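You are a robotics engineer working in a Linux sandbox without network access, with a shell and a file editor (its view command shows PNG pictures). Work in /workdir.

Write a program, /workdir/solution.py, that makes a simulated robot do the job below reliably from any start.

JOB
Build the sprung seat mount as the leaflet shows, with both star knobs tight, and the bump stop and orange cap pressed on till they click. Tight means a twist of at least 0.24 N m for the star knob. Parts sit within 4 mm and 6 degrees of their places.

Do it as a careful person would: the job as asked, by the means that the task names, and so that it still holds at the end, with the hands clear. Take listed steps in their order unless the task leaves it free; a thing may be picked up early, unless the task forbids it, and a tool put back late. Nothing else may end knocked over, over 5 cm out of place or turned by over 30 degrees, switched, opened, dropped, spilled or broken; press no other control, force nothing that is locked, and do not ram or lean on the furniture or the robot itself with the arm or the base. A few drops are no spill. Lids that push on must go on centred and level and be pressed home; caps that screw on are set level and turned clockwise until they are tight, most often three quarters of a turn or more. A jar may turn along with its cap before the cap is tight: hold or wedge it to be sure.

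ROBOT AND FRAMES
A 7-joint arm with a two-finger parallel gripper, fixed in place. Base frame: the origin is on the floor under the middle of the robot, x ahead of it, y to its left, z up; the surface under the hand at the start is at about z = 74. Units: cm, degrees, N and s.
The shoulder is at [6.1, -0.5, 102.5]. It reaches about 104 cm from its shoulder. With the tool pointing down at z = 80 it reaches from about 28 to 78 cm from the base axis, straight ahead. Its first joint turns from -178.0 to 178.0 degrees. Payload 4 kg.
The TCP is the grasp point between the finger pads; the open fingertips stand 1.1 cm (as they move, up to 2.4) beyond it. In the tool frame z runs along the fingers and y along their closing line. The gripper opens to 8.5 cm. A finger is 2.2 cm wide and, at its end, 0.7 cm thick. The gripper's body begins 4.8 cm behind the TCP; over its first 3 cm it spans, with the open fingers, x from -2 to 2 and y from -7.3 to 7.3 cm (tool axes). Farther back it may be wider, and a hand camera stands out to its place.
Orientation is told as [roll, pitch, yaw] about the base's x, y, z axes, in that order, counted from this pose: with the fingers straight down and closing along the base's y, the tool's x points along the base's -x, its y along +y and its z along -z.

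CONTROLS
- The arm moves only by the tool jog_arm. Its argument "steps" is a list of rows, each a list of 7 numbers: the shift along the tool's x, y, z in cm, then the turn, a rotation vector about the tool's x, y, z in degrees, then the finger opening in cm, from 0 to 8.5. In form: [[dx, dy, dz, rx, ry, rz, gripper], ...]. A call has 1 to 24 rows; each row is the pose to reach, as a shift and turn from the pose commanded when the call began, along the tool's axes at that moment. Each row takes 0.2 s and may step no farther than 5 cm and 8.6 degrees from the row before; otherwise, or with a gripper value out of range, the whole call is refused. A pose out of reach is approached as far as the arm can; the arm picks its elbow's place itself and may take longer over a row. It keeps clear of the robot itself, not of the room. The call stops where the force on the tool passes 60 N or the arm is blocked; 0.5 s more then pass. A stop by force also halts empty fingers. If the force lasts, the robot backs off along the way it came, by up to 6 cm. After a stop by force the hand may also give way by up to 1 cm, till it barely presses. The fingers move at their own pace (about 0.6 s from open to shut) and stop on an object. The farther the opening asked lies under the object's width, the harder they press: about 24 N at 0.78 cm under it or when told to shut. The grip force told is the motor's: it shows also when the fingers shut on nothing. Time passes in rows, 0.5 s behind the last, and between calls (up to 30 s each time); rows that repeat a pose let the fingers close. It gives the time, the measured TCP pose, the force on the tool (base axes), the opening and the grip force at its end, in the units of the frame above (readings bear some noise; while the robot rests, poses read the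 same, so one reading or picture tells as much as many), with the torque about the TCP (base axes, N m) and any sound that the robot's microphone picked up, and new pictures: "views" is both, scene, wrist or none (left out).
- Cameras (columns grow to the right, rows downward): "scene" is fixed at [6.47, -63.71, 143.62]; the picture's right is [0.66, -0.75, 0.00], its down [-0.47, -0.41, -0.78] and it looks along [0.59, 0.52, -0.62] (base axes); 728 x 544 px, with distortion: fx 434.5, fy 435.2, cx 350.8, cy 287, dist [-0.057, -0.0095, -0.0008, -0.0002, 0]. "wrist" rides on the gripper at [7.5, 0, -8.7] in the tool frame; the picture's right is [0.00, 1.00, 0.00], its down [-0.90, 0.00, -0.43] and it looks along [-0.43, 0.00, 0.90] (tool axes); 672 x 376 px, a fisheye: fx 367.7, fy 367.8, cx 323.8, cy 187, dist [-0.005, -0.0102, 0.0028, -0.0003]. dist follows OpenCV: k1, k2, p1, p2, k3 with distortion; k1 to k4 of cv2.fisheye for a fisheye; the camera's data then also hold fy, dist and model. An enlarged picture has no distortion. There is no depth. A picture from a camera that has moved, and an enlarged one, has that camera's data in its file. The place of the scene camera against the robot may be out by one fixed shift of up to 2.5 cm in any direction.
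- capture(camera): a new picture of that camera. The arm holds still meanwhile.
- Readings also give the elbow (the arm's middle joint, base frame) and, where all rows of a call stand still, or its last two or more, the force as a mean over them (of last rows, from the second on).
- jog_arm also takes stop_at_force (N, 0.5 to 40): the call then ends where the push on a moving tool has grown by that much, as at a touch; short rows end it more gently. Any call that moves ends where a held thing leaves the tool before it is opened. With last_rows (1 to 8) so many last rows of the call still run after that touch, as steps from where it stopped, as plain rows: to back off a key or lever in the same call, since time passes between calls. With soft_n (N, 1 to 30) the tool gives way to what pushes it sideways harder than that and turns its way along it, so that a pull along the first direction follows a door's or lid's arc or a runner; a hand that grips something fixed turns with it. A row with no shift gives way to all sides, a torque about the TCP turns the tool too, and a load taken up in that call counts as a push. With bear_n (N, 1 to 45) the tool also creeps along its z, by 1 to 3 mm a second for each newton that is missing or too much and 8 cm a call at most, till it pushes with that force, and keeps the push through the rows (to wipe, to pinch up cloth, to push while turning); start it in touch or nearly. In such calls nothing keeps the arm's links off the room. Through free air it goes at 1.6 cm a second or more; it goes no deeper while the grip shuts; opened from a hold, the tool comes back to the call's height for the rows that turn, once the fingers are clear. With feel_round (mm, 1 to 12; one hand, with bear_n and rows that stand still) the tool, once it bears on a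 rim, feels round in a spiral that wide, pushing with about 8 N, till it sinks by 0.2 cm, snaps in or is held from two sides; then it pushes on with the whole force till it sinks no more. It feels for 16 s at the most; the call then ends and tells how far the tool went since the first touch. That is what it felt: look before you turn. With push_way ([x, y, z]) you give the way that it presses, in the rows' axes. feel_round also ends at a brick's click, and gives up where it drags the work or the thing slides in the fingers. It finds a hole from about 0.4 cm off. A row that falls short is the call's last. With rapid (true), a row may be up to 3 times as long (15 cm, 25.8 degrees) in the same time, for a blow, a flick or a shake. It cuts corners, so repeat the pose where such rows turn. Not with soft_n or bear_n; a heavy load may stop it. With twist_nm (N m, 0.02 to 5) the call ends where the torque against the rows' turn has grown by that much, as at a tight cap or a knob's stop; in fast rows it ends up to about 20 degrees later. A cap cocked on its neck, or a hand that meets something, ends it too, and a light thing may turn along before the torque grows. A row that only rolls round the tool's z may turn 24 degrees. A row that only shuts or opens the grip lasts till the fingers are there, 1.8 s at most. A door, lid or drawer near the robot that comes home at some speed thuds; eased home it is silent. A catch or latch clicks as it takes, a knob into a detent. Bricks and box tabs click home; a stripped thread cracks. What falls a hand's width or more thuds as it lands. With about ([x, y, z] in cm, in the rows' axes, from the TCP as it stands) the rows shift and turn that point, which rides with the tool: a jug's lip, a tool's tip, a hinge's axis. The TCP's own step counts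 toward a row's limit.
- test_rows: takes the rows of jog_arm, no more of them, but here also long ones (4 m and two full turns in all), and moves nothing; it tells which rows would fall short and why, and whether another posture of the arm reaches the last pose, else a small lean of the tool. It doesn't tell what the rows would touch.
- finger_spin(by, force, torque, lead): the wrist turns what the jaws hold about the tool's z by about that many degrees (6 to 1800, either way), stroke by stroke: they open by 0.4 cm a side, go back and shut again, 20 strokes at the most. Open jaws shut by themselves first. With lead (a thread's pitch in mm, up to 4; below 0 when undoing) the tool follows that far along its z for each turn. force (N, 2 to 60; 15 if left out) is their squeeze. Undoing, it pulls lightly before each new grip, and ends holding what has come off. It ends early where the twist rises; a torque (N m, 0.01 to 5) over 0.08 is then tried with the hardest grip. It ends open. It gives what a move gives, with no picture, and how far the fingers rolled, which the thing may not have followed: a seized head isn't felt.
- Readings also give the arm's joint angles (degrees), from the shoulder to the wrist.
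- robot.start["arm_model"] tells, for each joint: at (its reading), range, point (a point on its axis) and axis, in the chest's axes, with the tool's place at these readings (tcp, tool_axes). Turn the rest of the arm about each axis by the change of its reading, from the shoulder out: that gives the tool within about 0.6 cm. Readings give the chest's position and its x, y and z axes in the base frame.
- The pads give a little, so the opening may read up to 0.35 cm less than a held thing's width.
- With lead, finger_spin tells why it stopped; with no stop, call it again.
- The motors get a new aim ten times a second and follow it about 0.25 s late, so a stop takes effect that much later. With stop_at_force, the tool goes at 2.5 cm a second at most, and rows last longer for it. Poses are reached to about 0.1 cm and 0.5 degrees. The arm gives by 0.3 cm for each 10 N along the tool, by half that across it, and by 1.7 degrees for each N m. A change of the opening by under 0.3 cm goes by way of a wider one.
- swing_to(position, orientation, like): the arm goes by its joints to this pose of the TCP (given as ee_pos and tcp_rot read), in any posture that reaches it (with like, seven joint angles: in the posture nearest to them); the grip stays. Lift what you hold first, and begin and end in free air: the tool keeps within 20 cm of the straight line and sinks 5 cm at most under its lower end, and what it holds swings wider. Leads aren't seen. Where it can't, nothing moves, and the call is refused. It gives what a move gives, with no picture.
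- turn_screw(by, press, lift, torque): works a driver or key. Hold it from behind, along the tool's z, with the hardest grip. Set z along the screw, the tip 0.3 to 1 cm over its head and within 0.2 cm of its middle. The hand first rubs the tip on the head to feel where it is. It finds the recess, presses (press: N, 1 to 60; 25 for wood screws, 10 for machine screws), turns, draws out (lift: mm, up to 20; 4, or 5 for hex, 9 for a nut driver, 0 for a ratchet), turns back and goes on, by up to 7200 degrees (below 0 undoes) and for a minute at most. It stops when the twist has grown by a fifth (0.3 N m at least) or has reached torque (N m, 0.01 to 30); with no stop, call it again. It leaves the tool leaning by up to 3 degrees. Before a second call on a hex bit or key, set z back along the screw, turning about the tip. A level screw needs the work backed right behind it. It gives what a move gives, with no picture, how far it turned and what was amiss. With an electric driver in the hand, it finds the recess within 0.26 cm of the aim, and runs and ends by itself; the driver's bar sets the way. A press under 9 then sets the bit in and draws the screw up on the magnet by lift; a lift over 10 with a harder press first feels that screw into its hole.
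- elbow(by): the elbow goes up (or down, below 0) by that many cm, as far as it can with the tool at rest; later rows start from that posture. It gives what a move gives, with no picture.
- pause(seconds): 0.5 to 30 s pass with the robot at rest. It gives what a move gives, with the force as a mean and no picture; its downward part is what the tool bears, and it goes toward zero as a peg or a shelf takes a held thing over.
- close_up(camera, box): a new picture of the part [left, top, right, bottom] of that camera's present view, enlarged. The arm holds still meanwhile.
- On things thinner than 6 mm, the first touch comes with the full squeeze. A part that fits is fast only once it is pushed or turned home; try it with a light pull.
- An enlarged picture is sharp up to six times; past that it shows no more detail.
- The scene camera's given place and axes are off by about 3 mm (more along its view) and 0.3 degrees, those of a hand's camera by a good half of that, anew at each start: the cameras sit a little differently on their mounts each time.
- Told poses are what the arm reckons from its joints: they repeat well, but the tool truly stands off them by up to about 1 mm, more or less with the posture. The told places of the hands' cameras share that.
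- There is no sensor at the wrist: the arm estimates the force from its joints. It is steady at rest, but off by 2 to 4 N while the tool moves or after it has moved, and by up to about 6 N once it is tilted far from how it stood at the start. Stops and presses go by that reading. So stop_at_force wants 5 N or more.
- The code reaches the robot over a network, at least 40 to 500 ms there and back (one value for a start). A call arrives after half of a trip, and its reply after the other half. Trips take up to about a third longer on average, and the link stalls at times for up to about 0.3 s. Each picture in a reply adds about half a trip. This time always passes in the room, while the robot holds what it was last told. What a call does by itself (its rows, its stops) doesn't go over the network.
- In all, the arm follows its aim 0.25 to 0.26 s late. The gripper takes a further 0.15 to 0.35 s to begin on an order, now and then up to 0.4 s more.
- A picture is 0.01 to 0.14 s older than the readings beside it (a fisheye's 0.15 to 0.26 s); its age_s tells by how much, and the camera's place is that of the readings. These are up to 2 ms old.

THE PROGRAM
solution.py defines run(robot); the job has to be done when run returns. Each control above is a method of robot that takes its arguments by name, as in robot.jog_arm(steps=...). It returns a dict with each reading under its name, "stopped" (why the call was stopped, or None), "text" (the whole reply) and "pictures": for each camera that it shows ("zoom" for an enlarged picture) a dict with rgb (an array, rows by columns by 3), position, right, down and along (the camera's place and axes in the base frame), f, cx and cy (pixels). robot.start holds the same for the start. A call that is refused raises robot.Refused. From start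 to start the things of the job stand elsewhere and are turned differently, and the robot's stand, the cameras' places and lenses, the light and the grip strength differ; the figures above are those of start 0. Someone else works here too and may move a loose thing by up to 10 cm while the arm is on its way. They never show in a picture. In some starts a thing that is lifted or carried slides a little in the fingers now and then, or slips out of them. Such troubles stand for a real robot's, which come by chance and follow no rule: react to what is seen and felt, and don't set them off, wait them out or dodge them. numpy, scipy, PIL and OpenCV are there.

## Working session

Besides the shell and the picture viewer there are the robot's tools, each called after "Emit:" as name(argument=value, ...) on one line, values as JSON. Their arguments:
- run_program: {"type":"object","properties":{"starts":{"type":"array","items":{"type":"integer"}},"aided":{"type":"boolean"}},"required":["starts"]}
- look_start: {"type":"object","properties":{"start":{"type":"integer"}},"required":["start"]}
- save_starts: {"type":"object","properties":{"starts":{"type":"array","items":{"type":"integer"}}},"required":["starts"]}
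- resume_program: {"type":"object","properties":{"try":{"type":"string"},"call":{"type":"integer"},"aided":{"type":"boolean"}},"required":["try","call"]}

Start 0 reads:
t: 0.0
ee_pos: [48.84, 23.84, 108.81]
tcp_rot: [0.0, 0.0, 0.0]
contact_force: [0.0, 0.0, 0.0]
wrist_torque: [0.0, 0.0, 0.0]
opening: 8.5
grasp_force: 0.0
joint angles: [12.2, 27.5, -29.8, 66.2, 13.3, 89.4, 140.7]
elbow: [24.91, 3.5, 139.89]
chest position: [-0.01, -0.01, 102.45]
chest axes: [[1.0, 0.0, 0.0], [0.0, 1.0, 0.0], [0.0, 0.0, 1.0]]
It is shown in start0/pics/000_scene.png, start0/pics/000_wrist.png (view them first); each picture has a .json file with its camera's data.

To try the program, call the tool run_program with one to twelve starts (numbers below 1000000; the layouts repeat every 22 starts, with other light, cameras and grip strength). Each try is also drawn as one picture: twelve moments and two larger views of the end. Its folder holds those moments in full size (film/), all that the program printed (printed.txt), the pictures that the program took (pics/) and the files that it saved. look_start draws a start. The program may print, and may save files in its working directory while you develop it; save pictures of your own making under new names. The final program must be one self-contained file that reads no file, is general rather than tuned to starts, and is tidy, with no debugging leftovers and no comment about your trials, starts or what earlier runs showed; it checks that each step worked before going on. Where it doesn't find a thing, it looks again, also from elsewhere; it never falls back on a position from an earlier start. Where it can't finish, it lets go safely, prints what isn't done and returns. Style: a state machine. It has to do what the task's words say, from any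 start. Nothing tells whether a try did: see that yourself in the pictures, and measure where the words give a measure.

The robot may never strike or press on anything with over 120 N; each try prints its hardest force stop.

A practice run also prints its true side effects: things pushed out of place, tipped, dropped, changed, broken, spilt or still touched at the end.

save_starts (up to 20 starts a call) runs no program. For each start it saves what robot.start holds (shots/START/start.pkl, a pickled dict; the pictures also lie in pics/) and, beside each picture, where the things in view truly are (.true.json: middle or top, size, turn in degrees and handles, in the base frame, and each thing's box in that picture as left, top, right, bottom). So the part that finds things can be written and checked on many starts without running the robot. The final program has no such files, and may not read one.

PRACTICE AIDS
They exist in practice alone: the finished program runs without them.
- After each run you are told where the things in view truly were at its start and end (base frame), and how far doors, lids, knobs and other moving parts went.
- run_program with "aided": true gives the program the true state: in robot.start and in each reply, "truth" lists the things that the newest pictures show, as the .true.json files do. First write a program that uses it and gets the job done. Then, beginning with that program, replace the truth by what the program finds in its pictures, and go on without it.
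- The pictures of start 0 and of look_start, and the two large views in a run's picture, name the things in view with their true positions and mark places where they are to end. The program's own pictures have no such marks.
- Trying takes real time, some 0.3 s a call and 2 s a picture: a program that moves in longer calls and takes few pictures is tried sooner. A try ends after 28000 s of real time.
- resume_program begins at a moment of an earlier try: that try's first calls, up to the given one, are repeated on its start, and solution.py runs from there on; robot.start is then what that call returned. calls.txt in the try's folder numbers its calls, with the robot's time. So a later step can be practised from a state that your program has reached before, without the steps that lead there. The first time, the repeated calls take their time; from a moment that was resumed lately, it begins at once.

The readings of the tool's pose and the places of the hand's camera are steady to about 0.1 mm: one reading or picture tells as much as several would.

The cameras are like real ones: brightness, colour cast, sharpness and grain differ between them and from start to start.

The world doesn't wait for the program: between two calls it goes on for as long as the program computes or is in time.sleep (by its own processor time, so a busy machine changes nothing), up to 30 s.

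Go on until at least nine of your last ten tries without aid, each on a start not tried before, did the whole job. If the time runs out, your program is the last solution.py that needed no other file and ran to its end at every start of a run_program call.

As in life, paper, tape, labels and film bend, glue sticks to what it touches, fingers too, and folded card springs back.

```bash
cd /workdir; ls -laR . | head -50; cat start0/pics/*.json; nproc; free -g; python3 -c "import cv2, scipy, numpy; print(cv2.__version__, scipy.__version__, numpy.__version__)"; python3 --version; pip list 2>/dev/null
```

```text
.:
total 16
drwxr-xr-x  4 agent agent 4096 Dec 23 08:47 .
drwxr-xr-x 22 root  root  4096 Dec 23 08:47 ..
drwxr-xr-x  2 agent agent 4096 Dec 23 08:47 pics
drwxr-xr-x  3 agent agent 4096 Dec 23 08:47 start0

./pics:
total 8
drwxr-xr-x 2 agent agent 4096 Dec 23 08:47 .
drwxr-xr-x 4 agent agent 4096 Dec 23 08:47 ..

./start0:
total 12
drwxr-xr-x 3 agent agent 4096 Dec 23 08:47 .
drwxr-xr-x 4 agent agent 4096 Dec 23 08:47 ..
drwxr-xr-x 2 agent agent 4096 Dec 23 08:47 pics

./start0/pics:
total 972
drwxr-xr-x 2 agent agent   4096 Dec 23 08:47 .
drwxr-xr-x 3 agent agent   4096 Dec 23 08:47 ..
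-rw-r--r-- 1 agent agent    271 Jan  1  1970 000_scene.json
-rw-r--r-- 1 agent agent 575305 Jan  1  1970 000_scene.png
-rw-r--r-- 1 agent agent    270 Jan  1  1970 000_wrist.json
-rw-r--r-- 1 agent agent 399773 Jan  1  1970 000_wrist.png
{"position": [6.47, -63.71, 143.62], "right": [0.6614, -0.75, 0.0], "down": [-0.465, -0.4101, -0.7846], "along": [0.5885, 0.5189, -0.62], "f": 434.5, "cx": 350.8, "cy": 287.0, "fy": 435.2, "dist": [-0.057, -0.0095, -0.0008, -0.0002, 0], "model": "radial", "age_s": 0.061}{"position": [41.29, 23.81, 117.49], "right": [0.0016, 1.0, 0.0002], "down": [0.9025, -0.0015, 0.4307], "along": [0.4307, -0.0005, -0.9025], "f": 367.7, "cx": 323.8, "cy": 187.0, "fy": 367.8, "dist": [-0.005, -0.0102, 0.0028, -0.0003], "model": "fisheye", "age_s": 0.22}2
               total        used        free      shared  buff/cache   available
Mem:               3           0           3           0           0           3
Swap:              0           0           0
4.12.0 1.16.1 2.3.5
Python 3.13.15
```

View /workdir/start0/pics/000_scene.png

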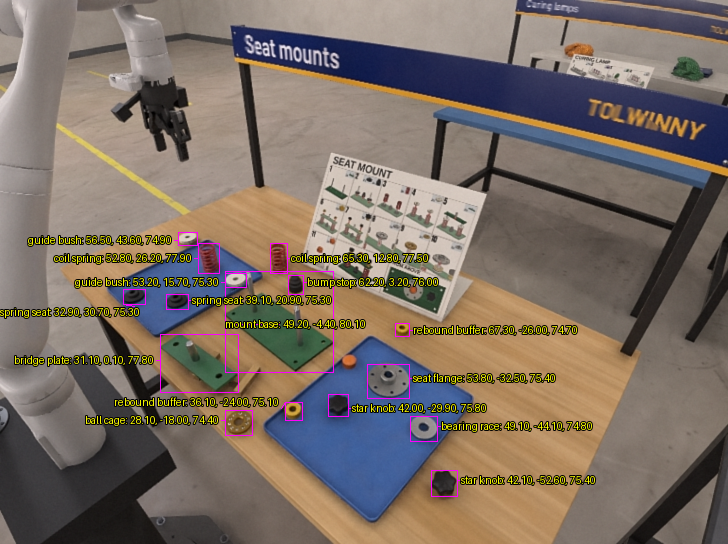

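View /workdir/start0/pics/000_wrist.png

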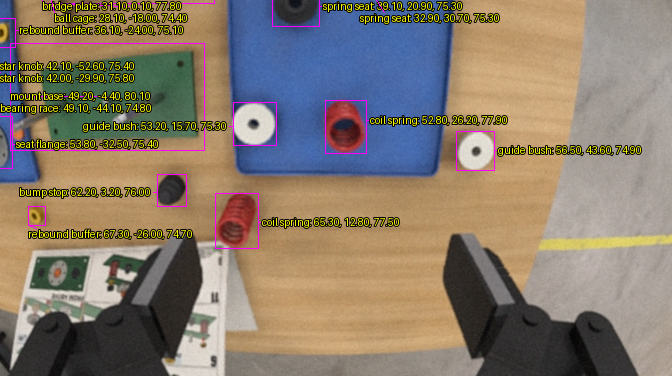

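Emit:
save_starts(starts=[0,1,2,3,4,5,6,7,8,9,10,11,12,13,14,15,16,17,18,19])

```text
shots/0: start.pkl, pics/000_scene.true.json, pics/000_wrist.true.json
shots/1: start.pkl, pics/000_scene.true.json, pics/000_wrist.true.json
shots/2: start.pkl, pics/000_scene.true.json, pics/000_wrist.true.json
shots/3: start.pkl, pics/000_scene.true.json, pics/000_wrist.true.json
shots/4: start.pkl, pics/000_scene.true.json, pics/000_wrist.true.json
shots/5: start.pkl, pics/000_scene.true.json, pics/000_wrist.true.json
shots/6: start.pkl, pics/000_scene.true.json, pics/000_wrist.true.json
shots/7: start.pkl, pics/000_scene.true.json, pics/000_wrist.true.json
shots/8: start.pkl, pics/000_scene.true.json, pics/000_wrist.true.json
shots/9: start.pkl, pics/000_scene.true.json, pics/000_wrist.true.json
shots/10: start.pkl, pics/000_scene.true.json, pics/000_wrist.true.json
shots/11: start.pkl, pics/000_scene.true.json, pics/000_wrist.true.json
shots/12: start.pkl, pics/000_scene.true.json, pics/000_wrist.true.json
shots/13: start.pkl, pics/000_scene.true.json, pics/000_wrist.true.json
shots/14: start.pkl, pics/000_scene.true.json, pics/000_wrist.true.json
shots/15: start.pkl, pics/000_scene.true.json, pics/000_wrist.true.json
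shots/16: start.pkl, pics/000_scene.true.json, pics/000_wrist.true.json
shots/17: start.pkl, pics/000_scene.true.json, pics/000_wrist.true.json
shots/18: start.pkl, pics/000_scene.true.json, pics/000_wrist.true.json
shots/19: start.pkl, pics/000_scene.true.json, pics/000_wrist.true.json
```

```bash
cd /workdir; cat > solution.py <<'EOF'
def run(robot):
    print({k:v for k,v in robot.start.items() if k!='pictures'})
    r=robot.close_up(camera='scene', box=[295,145,495,325])
    print(r['text'])
    print({k:(v if k!='rgb' else v.shape) for k,v in r['pictures']['zoom'].items()})
    robot.close_up(camera='scene', box=[305,155,415,245])
    robot.close_up(camera='scene', box=[385,170,495,260])
    robot.close_up(camera='scene', box=[295,215,405,305])
    robot.close_up(camera='scene', box=[370,235,480,325])
    robot.close_up(camera='scene', box=[150,260,350,410])
    robot.close_up(camera='scene', box=[110,220,310,340])
    robot.close_up(camera='scene', box=[270,330,470,500])
EOF
```

```text
(no output)
```

Emit:
run_program(starts=[0], aided=true)

```text
start 0: the program ran to its end; ended at 3 s after 8 calls; force stops 0; side effects: none; picture: runs/002_start0/film.png
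truly, at the start (base frame, cm): mount base middle [49.2, -4.4, 80.1], turned 88.0 degrees; spring seat middle [39.1, 20.9, 75.3], turned -47.0 degrees; coil spring middle [65.3, 12.8, 77.5], turned 106.0 degrees; guide bush middle [53.2, 15.7, 75.3], turned -72.0 degrees; rebound buffer middle [36.1, -24.0, 75.1], turned 29.0 degrees; spring seat middle [32.9, 30.7, 75.3], turned 76.0 degrees; coil spring middle [52.8, 26.2, 77.9], turned 88.0 degrees; guide bush middle [56.5, 43.6, 74.9], turned -40.0 degrees; rebound buffer middle [67.3, -26.0, 74.7], turned 176.0 degrees; bridge plate middle [31.1, 0.1, 77.8], turned 91.0 degrees; bearing race middle [49.1, -44.1, 74.8], turned -155.0 degrees; ball cage middle [28.1, -18.0, 74.4], turned -173.0 degrees; seat flange middle [53.8, -32.5, 75.4], turned 170.0 degrees; star knob middle [42.0, -29.9, 75.8], turned -133.0 degrees; star knob middle [42.1, -52.6, 75.4], turned 138.0 degrees; bump stop middle [62.2, 3.2, 76.0], turned 147.0 degrees
truly, at the end (base frame, cm): mount base middle [49.2, -4.4, 80.1], turned 88.0 degrees; spring seat middle [39.1, 20.9, 75.3], turned -47.0 degrees; coil spring middle [65.3, 12.8, 77.5], turned 106.0 degrees; guide bush middle [53.2, 15.7, 75.3], turned -72.0 degrees; rebound buffer middle [36.1, -24.0, 75.1], turned 29.0 degrees; spring seat middle [32.9, 30.7, 75.3], turned 76.0 degrees; coil spring middle [52.8, 26.2, 77.9], turned 88.0 degrees; guide bush middle [56.5, 43.6, 74.9], turned -40.0 degrees; rebound buffer middle [67.3, -26.0, 74.7], turned 176.0 degrees; bridge plate middle [31.1, 0.1, 77.8], turned 91.0 degrees; bearing race middle [49.1, -44.1, 74.8], turned -155.0 degrees; ball cage middle [28.1, -18.0, 74.4], turned -173.0 degrees; seat flange middle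 [53.8, -32.5, 75.4], turned 170.0 degrees; star knob middle [42.0, -29.9, 75.8], turned -133.0 degrees; star knob middle [42.1, -52.6, 75.4], turned 138.0 degrees; bump stop middle [62.2, 3.2, 76.0], turned 147.0 degrees
 75.8]}, {'name': 'spring seat', 'centre': [32.9, 30.7, 75.3], 'size': [5.0, 5.0, 1.8], 'yaw': 76.0, 'tilt': 0, 'foot_top_z': [74.4, 76.2]}, {'name': 'coil spring', 'centre': [52.8, 26.2, 77.9], 'size': [4.2, 4.2, 7.0], 'yaw': 88.0, 'tilt': 0, 'foot_top_z': [74.4, 81.4]}, {'name': 'guide bush', 'centre': [56.5, 43.6, 74.9], 'size': [5.0, 5.0, 1.8], 'yaw': -40.0, 'tilt': 0, 'foot_top_z': [74.0, 75.8]}, {'name': 'rebound buffer', 'centre': [67.3, -26.0, 74.7], 'size': [3.0, 3.0, 1.4], 'yaw': 176.0, 'tilt': 0, 'foot_top_z': [74.0, 75.4]}, {'name': 'bridge plate', 'centre': [31.1, 0.1, 77.8], 'size': [21.0, 5.2, 5.2], 'yaw': 91.0, 'tilt': 6, 'foot_top_z': [74.0, 81.6]}, {'name': 'bearing race', 'centre': [49.1, -44.1, 74.8], 'size': [4.8, 4.8, 0.8], 'yaw': -155.0, 'tilt': 0, 'foot_top_z': [74.4, 75.2]}, {'name': 'ball cage', 'centre': [28.1, -18.0, 74.4], 'size': [4.8, 4.8, 0.9], 'yaw': -173.0, 'tilt': 0, 'foot_top_z': [74.0, 74.9]}, {'name': 'seat flange', 'centre': [53.8, -32.5, 75.4], 'size': [8.4, 8.4, 2.0], 'yaw': 170.0, 'tilt': 0, 'foot_top_z': [74.4, 76.4]}, {'name': 'star knob', 'centre': [42.0, -29.9, 75.8], 'size': [3.4, 3.9, 2.8], 'yaw': -133.0, 'tilt': 0, 'foot_top_z': [74.4, 77.2]}, {'name': 'star knob', 'centre': [42.1, -52.6, 75.4], 'size': [3.4, 3.9, 2.8], 'yaw': 138.0, 'tilt': 0, 'foot_top_z': [74.0, 76.8]}, {'name': 'bump stop', 'centre': [62.2, 3.2, 76.0], 'size': [3.6, 3.6, 4.0], 'yaw': 147.0, 'tilt': 0, 'foot_top_z': [74.0, 78.0]}], 'arm_model': {'at': [12.24, 27.55, -29.76, 66.23, 13.33, 89.41, 140.74], 'range': [[-175.0, 175.0], [-126.0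, 126.0], [-175.0, 175.0], [2.0, 145.0], [-175.0, 175.0], [-117.0, 117.0], [-175.0, 175.0]], 'point': [[6.0, 0.0, -12.84], [6.11, -0.53, 0.0], [15.76, 0.91, 18.65], [24.87, 3.46, 37.45], [40.62, 17.13, 37.39], [48.81, 23.85, 37.28], [48.81, 23.85, 20.53]], 'axis': [[0.0, 0.0, 1.0], [-0.2121, 0.9773, 0.0], [-0.452, -0.0981, -0.8866], [-0.6141, 0.7551, 0.2295], [-0.7743, -0.6328, 0.0101], [-0.6328, 0.7743, -0.001], [-0.0007, 0.0006, 1.0]], 'slides': [False, False, False, False, False, False, False], 'tcp': [48.82, 23.84, 6.33], 'tool_axes': [[-1.0, 0.0, -0.0007], [0.0, 1.0, -0.0006], [0.0007, -0.0006, -1.0]]}}
2.99 times; it has an f, cx and cy of its own
{'position': array([  6.47, -63.71, 143.62]), 'right': array([ 0.6614, -0.75  ,  0.    ]), 'down': array([-0.465 , -0.4101, -0.7846]), 'along': array([ 0.5885,  0.5189, -0.62  ]), 'f': 1297.4, 'cx': 229.6, 'cy': 428.5, 'age_s': 0.068, 'rgb': (543, 728, 3)}
```

```bash
cd /workdir; ls -R runs/002_start0; cat runs/002_start0/printed.txt | head -c 5000; cat runs/002_start0/calls.txt; cat shots/0/pics/000_scene.true.json
```

```text
runs/002_start0:
calls.txt
film
film.png
pics
printed.txt
solution.py

runs/002_start0/film:
00_0s.png
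01_0s.png
02_0s.png
03_0s.png
04_0s.png
05_0s.png
06_3s.png
07_3s.png
08_3s.png
09_3s.png
10_3s.png
11_3s.png

runs/002_start0/pics:
000_scene.json
000_scene.png
000_wrist.json
000_wrist.png
001_zoom.json
001_zoom.png
002_zoom.json
002_zoom.png
003_zoom.json
003_zoom.png
004_zoom.json
004_zoom.png
005_zoom.json
005_zoom.png
006_zoom.json
006_zoom.png
007_zoom.json
007_zoom.png
008_zoom.json
008_zoom.png
{'stopped': None, 'text': 't: 0.0\nee_pos: [48.84, 23.84, 108.81]\ntcp_rot: [0.0, 0.0, 0.0]\ncontact_force: [0.0, 0.0, 0.0]\nwrist_torque: [0.0, 0.0, 0.0]\nopening: 8.5\ngrasp_force: 0.0\njoint angles: [12.2, 27.5, -29.8, 66.2, 13.3, 89.4, 140.7]\nelbow: [24.91, 3.5, 139.89]\nchest position: [-0.01, -0.01, 102.45]\nchest axes: [[1.0, 0.0, 0.0], [0.0, 1.0, 0.0], [0.0, 0.0, 1.0]]', 't': 0.0, 'ee_pos': [48.84, 23.84, 108.81], 'tcp_rot': [0.0, 0.0, 0.0], 'contact_force': [0.0, 0.0, 0.0], 'wrist_torque': [0.0, 0.0, 0.0], 'opening': 8.5, 'grasp_force': 0.0, 'joint angles': [12.2, 27.5, -29.8, 66.2, 13.3, 89.4, 140.7], 'elbow': [24.91, 3.5, 139.89], 'chest position': [-0.01, -0.01, 102.45], 'chest axes': [[1.0, 0.0, 0.0], [0.0, 1.0, 0.0], [0.0, 0.0, 1.0]], 'truth': [{'name': 'mount base', 'centre': [49.2, -4.4, 80.1], 'size': [25.0, 11.0, 12.2], 'yaw': 88.0, 'tilt': 0, 'foot_top_z': [74.0, 86.2]}, {'name': 'spring seat', 'centre': [39.1, 20.9, 75.3], 'size': [5.0, 5.0, 1.8], 'yaw': -47.0, 'tilt': 0, 'foot_top_z': [74.4, 76.2]}, {'name': 'coil spring', 'centre': [65.3, 12.8, 77.5], 'size': [4.2, 4.2, 7.0], 'yaw': 106.0, 'tilt': 0, 'foot_top_z': [74.0, 81.0]}, {'name': 'guide bush', 'centre': [53.2, 15.7, 75.3], 'size': [5.0, 5.0, 1.8], 'yaw': -72.0, 'tilt': 0, 'foot_top_z': [74.4, 76.2]}, {'name': 'rebound buffer', 'centre': [36.1, -24.0, 75.1], 'size': [3.0, 3.0, 1.4], 'yaw': 29.0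, 'tilt': 0, 'foot_top_z': [74.4, 75.8]}, {'name': 'spring seat', 'centre': [32.9, 30.7, 75.3], 'size': [5.0, 5.0, 1.8], 'yaw': 76.0, 'tilt': 0, 'foot_top_z': [74.4, 76.2]}, {'name': 'coil spring', 'centre': [52.8, 26.2, 77.9], 'size': [4.2, 4.2, 7.0], 'yaw': 88.0, 'tilt': 0, 'foot_top_z': [74.4, 81.4]}, {'name': 'guide bush', 'centre': [56.5, 43.6, 74.9], 'size': [5.0, 5.0, 1.8], 'yaw': -40.0, 'tilt': 0, 'foot_top_z': [74.0, 75.8]}, {'name': 'rebound buffer', 'centre': [67.3, -26.0, 74.7], 'size': [3.0, 3.0, 1.4], 'yaw': 176.0, 'tilt': 0, 'foot_top_z': [74.0, 75.4]}, {'name': 'bridge plate', 'centre': [31.1, 0.1, 77.8], 'size': [21.0, 5.2, 5.2], 'yaw': 91.0, 'tilt': 6, 'foot_top_z': [74.0, 81.6]}, {'name': 'bearing race', 'centre': [49.1, -44.1, 74.8], 'size': [4.8, 4.8, 0.8], 'yaw': -155.0, 'tilt': 0, 'foot_top_z': [74.4, 75.2]}, {'name': 'ball cage', 'centre': [28.1, -18.0, 74.4], 'size': [4.8, 4.8, 0.9], 'yaw': -173.0, 'tilt': 0, 'foot_top_z': [74.0, 74.9]}, {'name': 'seat flange', 'centre': [53.8, -32.5, 75.4], 'size': [8.4, 8.4, 2.0], 'yaw': 170.0, 'tilt': 0, 'foot_top_z': [74.4, 76.4]}, {'name': 'star knob', 'centre': [42.0, -29.9, 75.8], 'size': [3.4, 3.9, 2.8], 'yaw': -133.0, 'tilt': 0, 'foot_top_z': [74.4, 77.2]}, {'name': 'star knob', 'centre': [42.1, -52.6, 75.4], 'size': [3.4, 3.9, 2.8], 'yaw': 138.0, 'tilt': 0, 'foot_top_z': [74.0, 76.8]}, {'name': 'bump stop', 'centre': [62.2, 3.2, 76.0], 'size': [3.6, 3.6, 4.0], 'yaw': 147.0, 'tilt': 0, 'foot_top_z': [74.0, 78.0]}], 'arm_model': {'at': [12.24, 27.55, -29.76, 66.23, 13.33, 89.41, 140.74], 'range': [[-175.0, 175.0], [-126.0, 126.0], [-175.0, 175.0], [2.0, 145.0], [-175.0, 175.0], [-117.0, 117.0], [-175.0, 175.0]], 'point': [[6.0, 0.0, -12.84], [6.11, -0.53, 0.0], [15.76, 0.91, 18.65], [24.87, 3.46, 37.45],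 [40.62, 17.13, 37.39], [48.81, 23.85, 37.28], [48.81, 23.85, 20.53]], 'axis': [[0.0, 0.0, 1.0], [-0.2121, 0.9773, 0.0], [-0.452, -0.0981, -0.8866], [-0.6141, 0.7551, 0.2295], [-0.7743, -0.6328, 0.0101], [-0.6328, 0.7743, -0.001], [-0.0007, 0.0006, 1.0]], 'slides': [False, False, False, False, False, False, False], 'tcp': [48.82, 23.84, 6.33], 'tool_axes': [[-1.0, 0.0, -0.0007], [0.0, 1.0, -0.0006], [0.0007, -0.0006, -1.0]]}}
2.99 times; it has an f, cx and cy of its own
{'position': array([  6.47, -63.71, 143.62]), 'right': array([ 0.6614, -0.75  ,  0.    ]), 'down': array([-0.465 , -0.4101, -0.7846]), 'along': array([ 0.5885,  0.5189, -0.62  ]), 'f': 1297.4, 'cx': 229.6, 'cy': 428.5, 'age_s': 0.068, 'rgb': (543, 728, 3)}
1 0.1 s close_up
2 0.6 s close_up
3 0.9 s close_up
4 1.4 s close_up
5 1.8 s close_up
6 2.2 s close_up
7 2.6 s close_up
8 3.1 s close_up
{"time_s": 0.0, "things": [{"name": "mount base", "centre": [49.2, -4.4, 80.1], "size": [25.0, 11.0, 12.2], "yaw": 88.0, "tilt": 0, "foot_top_z": [74.0, 86.2], "box": [225, 271, 333, 372]}, {"name": "spring seat", "centre": [39.1, 20.9, 75.3], "size": [5.0, 5.0, 1.8], "yaw": -47.0, "tilt": 0, "foot_top_z": [74.4, 76.2], "box": [166, 294, 188, 309]}, {"name": "coil spring", "centre": [65.3, 12.8, 77.5], "size": [4.2, 4.2, 7.0], "yaw": 106.0, "tilt": 0, "foot_top_z": [74.0, 81.0], "box": [270, 243, 287, 273]}, {"name": "guide bush", "centre": [53.2, 15.7, 75.3], "size": [5.0, 5.0, 1.8], "yaw": -72.0, "tilt": 0, "foot_top_z": [74.4, 76.2], "box": [225, 273, 246, 287]}, {"name": "rebound buffer", "centre": [36.1, -24.0, 75.1], "size": [3.0, 3.0, 1.4], "yaw": 29.0, "tilt": 0, "foot_top_z": [74.4, 75.8], "box": [285, 402, 302, 420]}, {"name": "spring seat", "centre": [32.9, 30.7, 75.3], "size": [5.0, 5.0, 1.8], "yaw": 76.0,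 "tilt": 0, "foot_top_z": [74.4, 76.2], "box": [123, 289, 145, 304]}, {"name": "coil spring", "centre": [52.8, 26.2, 77.9], "size": [4.2, 4.2, 7.0], "yaw": 88.0, "tilt": 0, "foot_top_z": [74.4, 81.4], "box": [198, 243, 219, 273]}, {"name": "guide bush", "centre": [56.5, 43.6, 74.9], "size": [5.0, 5.0, 1.8], "yaw": -40.0, "tilt": 0, "foot_top_z": [74.0, 75.8], "box": [178, 232, 197, 245]}, {"name": "rebound buffer", "centre": [67.3, -26.0, 74.7], "size": [3.0, 3.0, 1.4], "yaw": 176.0, "tilt": 0, "foot_top_z": [74.0, 75.4], "box": [395, 323, 409, 336]}, {"name": "bridge plate", "centre": [31.1, 0.1, 77.8], "size": [21.0, 5.2, 5.2], "yaw": 91.0, "tilt": 6, "foot_top_z": [74.0, 81.6], "box": [160, 334, 238, 392]}, {"name": "bearing race", "centre": [49.1, -44.1, 74.8], "size": [4.8, 4.8, 0.8], "yaw": -155.0, "tilt": 0, "foot_top_z": [74.4, 75.2], "box": [410, 416, 437, 441]}, {"name": "ball cage", "centre": [28.1, -18.0, 74.4], "size": [4.8, 4.8, 0.9], "yaw": -173.0, "tilt": 0, "foot_top_z": [74.0, 74.9], "box": [225, 410, 252, 435]}, {"name": "seat flange", "centre": [53.8, -32.5, 75.4], "size": [8.4, 8.4, 2.0], "yaw": 170.0, "tilt": 0, "foot_top_z": [74.4, 76.4], "box": [367, 364, 409, 398]}, {"name": "star knob", "centre": [42.0, -29.9, 75.8], "size": [3.4, 3.9, 2.8], "yaw": -133.0, "tilt": 0, "foot_top_z": [74.4, 77.2], "box": [328, 394, 348, 416]}, {"name": "star knob", "centre": [42.1, -52.6, 75.4], "size": [3.4, 3.9, 2.8], "yaw": 138.0, "tilt": 0, "foot_top_z": [74.0, 76.8], "box": [431, 470, 457, 496]}, {"name": "bump stop", "centre": [62.2, 3.2, 76.0], "size": [3.6, 3.6, 4.0], "yaw": 147.0, "tilt": 0, "foot_top_z": [74.0, 78.0], "box": [288, 275, 303, 294]}]}
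```

View /workdir/runs/002_start0/pics/001_zoom.png

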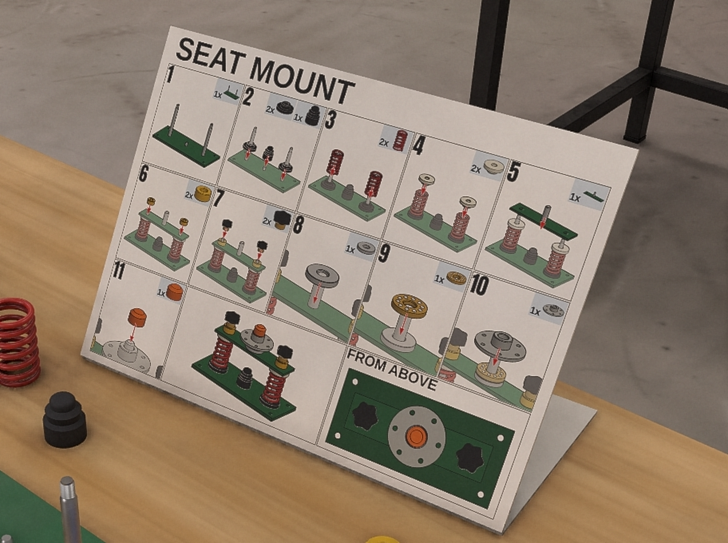

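View /workdir/runs/002_start0/pics/002_zoom.png

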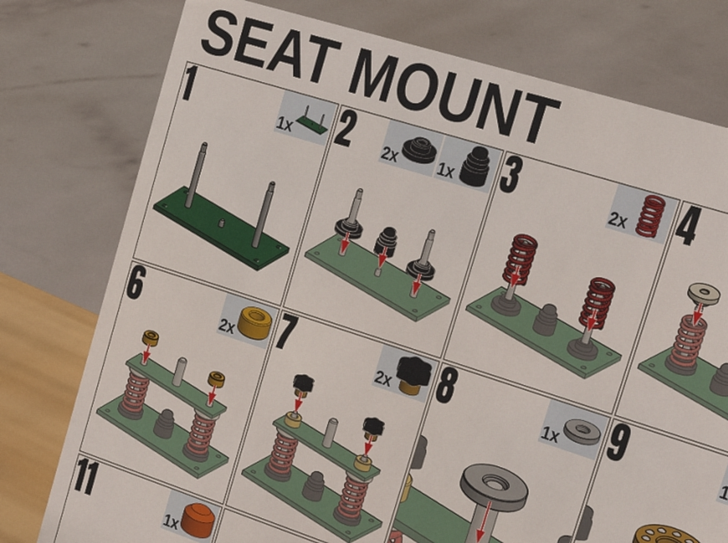

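View /workdir/runs/002_start0/pics/006_zoom.png

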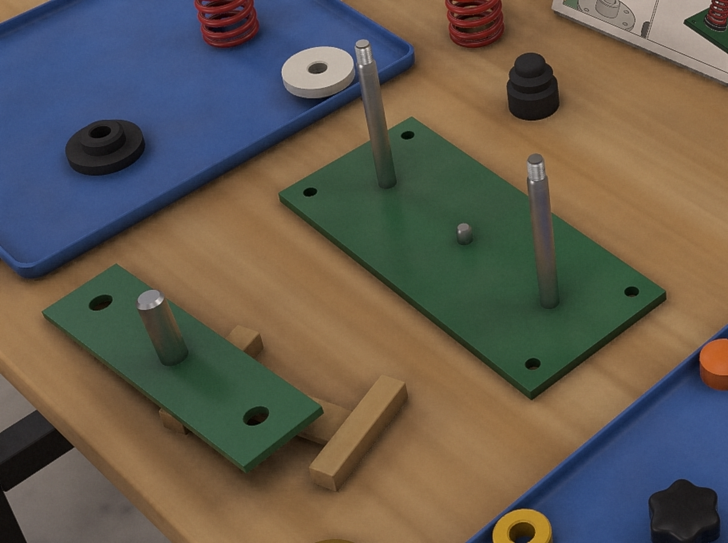

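View /workdir/runs/002_start0/film.png

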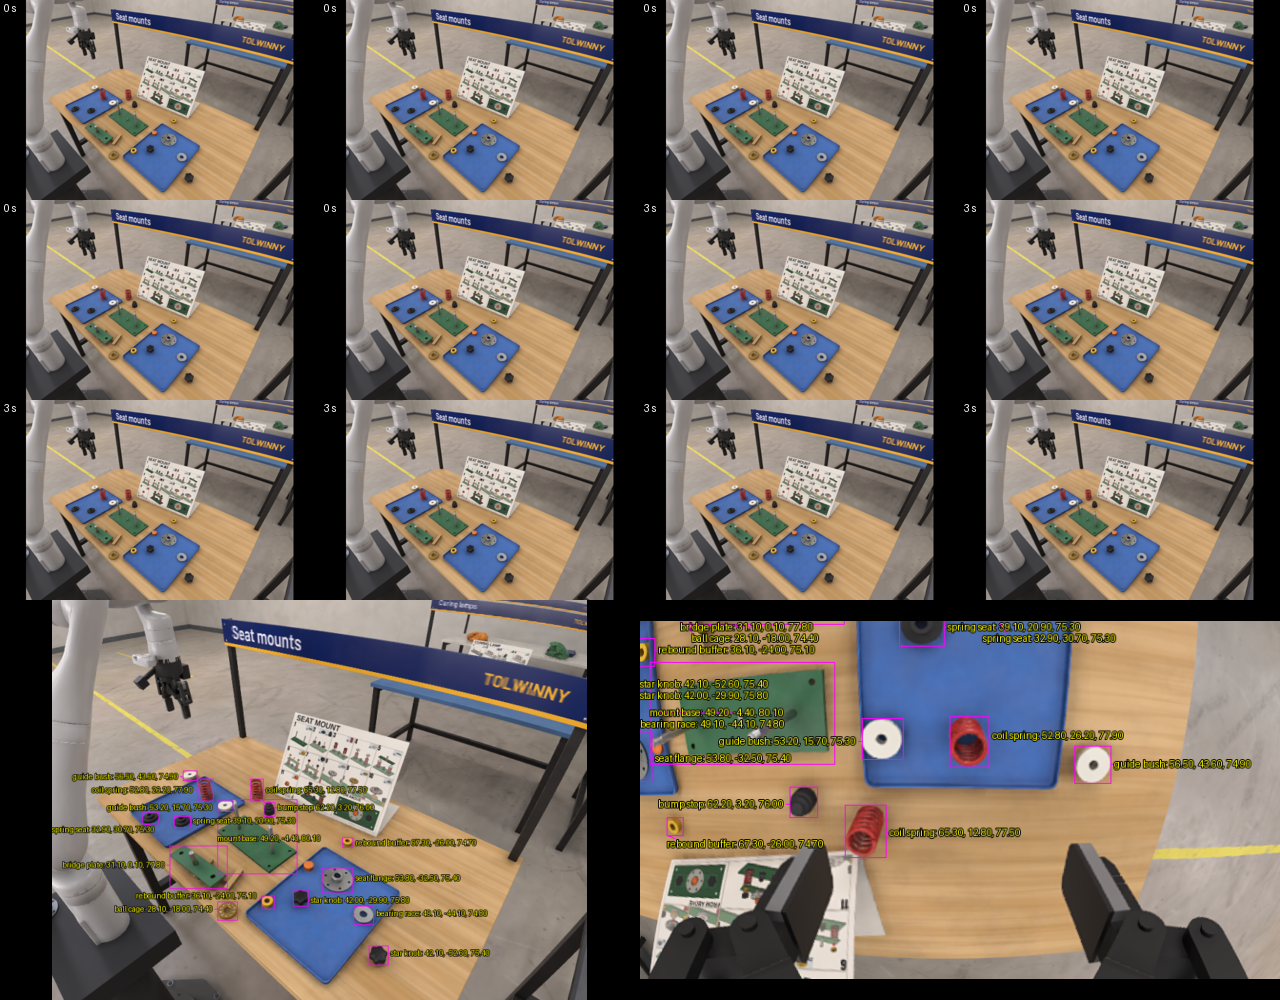

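```bash
cd /workdir; mkdir -p tmp; python3 - <<'EOF'
import cv2, numpy as np
ims=[cv2.imread(f'runs/002_start0/pics/00{i}_zoom.png') for i in (3,4,5,8)]
ims=[cv2.resize(i,(728,544)) for i in ims]
cv2.imwrite('tmp/a.png',np.vstack([np.hstack(ims[:2]),np.hstack(ims[2:])]))
import pickle
for k in range(0,20,4):
    ims=[]
    for s in range(k,k+4):
        d=pickle.load(open(f'shots/{s}/start.pkl','rb'))
        im=d['pictures']['scene']['rgb'][:,:,::-1].copy()
        cv2.putText(im,str(s),(10,30),0,1,(0,0,255),2)
        ims.append(im)
    cv2.imwrite(f'tmp/s{k}.png',np.vstack([np.hstack(ims[:2]),np.hstack(ims[2:])]))
for s in range(20):
    d=pickle.load(open(f'shots/{s}/start.pkl','rb'))
    p=d['pictures']['scene'];w=d['pictures']['wrist']
    print(s,d['ee_pos'],d['tcp_rot'],d['joint angles'],d['chest position'],p['position'],p['along'],p['f'],w['f'],w['cx'],w['cy'],w['position']-np.array(d['ee_pos']),w['along'])
EOF
```

```text
0 [48.84, 23.84, 108.81] [0.0, 0.0, 0.0] [12.2, 27.5, -29.8, 66.2, 13.3, 89.4, 140.7] [-0.01, -0.01, 102.45] [  6.47 -63.71 143.62] [ 0.5885  0.5189 -0.62  ] 434.5 367.7 323.8 187.0 [-7.55 -0.03  8.68] [ 4.307e-01 -5.000e-04 -9.025e-01]
1 [22.14, 40.33, 100.71] [0.1, 0.0, 0.0] [63.9, 19.4, -5.6, 90.4, 2.0, 70.3, 110.1] [0.01, 0.01, 102.48] [ 22.3   63.76 127.03] [ 0.1207 -0.4956 -0.8601] 398.7 367.7 323.8 187.0 [-7.53 -0.05  8.67] [ 0.4311  0.0013 -0.9023]
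2 [46.19, 28.7, 104.28] [0.1, 0.0, 0.0] [28.6, 26.4, -11.0, 73.3, 4.9, 80.7, 140.7] [0.02, -0.02, 102.49] [ 39.47  63.7  127.1 ] [-0.2088 -0.518  -0.8295] 369.7 367.7 323.8 187.0 [-7.54 -0.01  8.7 ] [ 0.4304  0.0027 -0.9027]
3 [43.48, -3.24, 104.74] [0.0, -0.1, 0.0] [118.3, -43.2, 78.1, 96.8, 42.2, 93.1, 138.3] [0.0, -0.01, 102.47] [ 39.41  48.97 142.97] [-0.2347 -0.4118 -0.8805] 373.2 367.7 323.8 187.0 [-7.49  0.    8.67] [ 4.316e-01  3.000e-04 -9.020e-01]
4 [23.13, 39.73, 98.09] [0.1, -0.1, 0.1] [61.9, 20.5, -6.5, 93.9, 2.6, 65.7, 111.1] [0.01, -0.01, 102.5] [ 39.53  49.37 126.8 ] [-0.1872 -0.2523 -0.9494] 370.0 367.7 323.8 187.0 [-7.49 -0.04  8.67] [ 4.320e-01 -6.000e-04 -9.019e-01]
5 [44.88, -29.2, 106.84] [0.0, 0.0, 0.0] [-21.1, 25.2, 26.3, 71.9, -10.9, 85.4, -133.9] [0.01, 0.01, 102.49] [  6.3   63.92 143.33] [ 0.5194 -0.4289 -0.7391] 376.3 367.7 323.8 187.0 [-7.49 -0.03  8.69] [ 0.4306 -0.0017 -0.9025]
6 [41.88, 19.02, 103.96] [0.0, 0.0, 0.0] [0.3, 17.9, -37.1, 90.3, 11.1, 75.5, 141.1] [0.01, -0.01, 102.48] [ 23.11 -63.6  127.43] [ 0.443   0.5597 -0.7004] 377.7 367.7 323.8 187.0 [-7.55  0.01  8.67] [ 4.295e-01 -9.000e-04 -9.030e-01]
7 [47.99, 7.83, 100.26] [0.0, 0.0, 0.0] [-24.4, 26.8, -52.0, 91.1, 21.8, 72.8, 148.8] [0.01, 0.0, 102.46] [ 39.99  63.65 127.08] [-0.0049 -0.5413 -0.8408] 371.1 367.7 323.8 187.0 [-7.45 -0.03  8.68] [ 0.4302  0.0019 -0.9027]
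8 [11.68, 35.81, 108.68] [0.1, 0.2, -0.3] [79.9, 7.0, -0.8, 91.5, -0.1, 81.5, 99.0] [-0.0, 0.01, 102.48] [ 22.23  63.97 142.91] [ 0.0938 -0.411  -0.9068] 414.4 367.7 323.8 187.0 [-7.53  0.04  8.72] [ 0.4278  0.0015 -0.9039]
9 [3.18, 45.91, 103.61] [0.1, 0.1, 0.0] [92.8, 21.4, -0.8, 81.7, 0.2, 76.9, 86.5] [0.01, -0.0, 102.48] [  5.56  64.09 142.91] [ 0.224  -0.3612 -0.9052] 407.6 367.7 323.8 187.0 [-7.46 -0.03  8.7 ] [ 4.293e-01  9.000e-04 -9.032e-01]
10 [8.93, 36.55, 108.58] [0.0, 0.0, 0.0] [84.9, 7.6, -0.3, 90.9, 0.0, 81.5, 94.8] [-0.0, 0.01, 102.49] [ 39.94 -62.75 128.09] [-0.0262  0.9014 -0.4323] 410.4 367.7 323.8 187.0 [-7.51  0.04  8.67] [ 0.4297  0.     -0.903 ]
11 [18.71, 41.25, 107.68] [0.0, -0.1, 0.1] [72.5, 16.5, -0.3, 81.1, 0.1, 82.3, 107.3] [0.01, 0.01, 102.48] [ 39.9   64.29 142.78] [-0.0393 -0.2826 -0.9584] 416.5 367.7 323.8 187.0 [-7.52 -0.05  8.69] [ 0.4292  0.0021 -0.9032]
12 [45.22, 8.27, 106.34] [0.0, 0.0, 0.0] [-32.3, 24.3, -65.5, 87.3, 22.2, 82.7, 145.9] [-0.01, 0.02, 102.49] [  6.14  64.2  143.1 ] [ 0.4547 -0.3204 -0.831 ] 390.1 367.7 323.8 187.0 [-7.5   0.05  8.7 ] [ 4.291e-01 -3.000e-04 -9.032e-01]
13 [39.13, 33.21, 99.77] [0.0, 0.0, 0.0] [39.7, 24.4, -7.9, 84.6, 3.4, 71.2, 132.1] [-0.01, -0.01, 102.49] [ 23.11 -62.96 144.26] [ 0.4448  0.8169 -0.3672] 394.2 367.7 323.8 187.0 [-7.47 -0.05  8.68] [ 0.4296  0.0027 -0.903 ]
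14 [7.83, 45.04, 104.8] [0.0, 0.0, 0.1] [86.5, 19.8, -1.3, 81.7, 0.4, 78.4, 92.2] [-0.01, -0.02, 102.46] [ 39.48  64.37 142.82] [-0.2102 -0.2504 -0.9451] 378.7 367.7 323.8 187.0 [-7.48 -0.07  8.7 ] [ 0.4304  0.0018 -0.9026]
15 [40.76, 13.65, 101.54] [0.1, 0.0, -0.1] [-18.2, 17.3, -51.1, 98.9, 14.2, 70.6, 143.6] [0.01, 0.0, 102.47] [ 40.47 -63.34 127.36] [ 0.1852  0.6634 -0.725 ] 378.0 367.7 323.8 187.0 [-7.5   0.04  8.68] [ 0.4309 -0.0016 -0.9024]
16 [48.76, 23.96, 106.46] [0.0, 0.0, 0.0] [12.9, 27.6, -27.9, 70.2, 12.5, 85.2, 140.9] [0.01, -0.01, 102.47] [  6.23 -48.97 143.26] [ 0.4929  0.4119 -0.7664] 376.7 367.7 323.8 187.0 [-7.46 -0.01  8.69] [ 0.4295  0.     -0.9031]
17 [54.29, 2.36, 100.84] [-0.1, -0.1, 0.0] [-27.1, 34.7, -52.6, 79.2, 27.5, 79.2, 154.5] [0.0, -0.01, 102.47] [  5.82  63.78 143.15] [ 0.3288 -0.4883 -0.8084] 386.7 367.7 323.8 187.0 [-7.54  0.04  8.67] [ 4.328e-01 -5.000e-04 -9.015e-01]
18 [47.16, 3.12, 103.96] [0.0, 0.0, 0.1] [-36.9, 26.1, -61.9, 88.7, 23.3, 79.2, 153.0] [-0.01, -0.02, 102.5] [ 23.06  64.36 143.  ] [ 0.424  -0.2555 -0.8689] 368.9 367.7 323.8 187.0 [-7.53  0.04  8.68] [ 0.4317  0.0012 -0.902 ]
19 [44.9, 30.59, 103.4] [0.0, 0.0, 0.0] [34.4, 26.5, -5.9, 74.3, 2.7, 79.3, 139.8] [0.02, -0.01, 102.48] [ 22.28  63.69 127.07] [ 0.1139 -0.5261 -0.8427] 371.9 367.7 323.8 187.0 [-7.48  0.04  8.69] [ 4.317e-01 -2.000e-04 -9.021e-01]
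```

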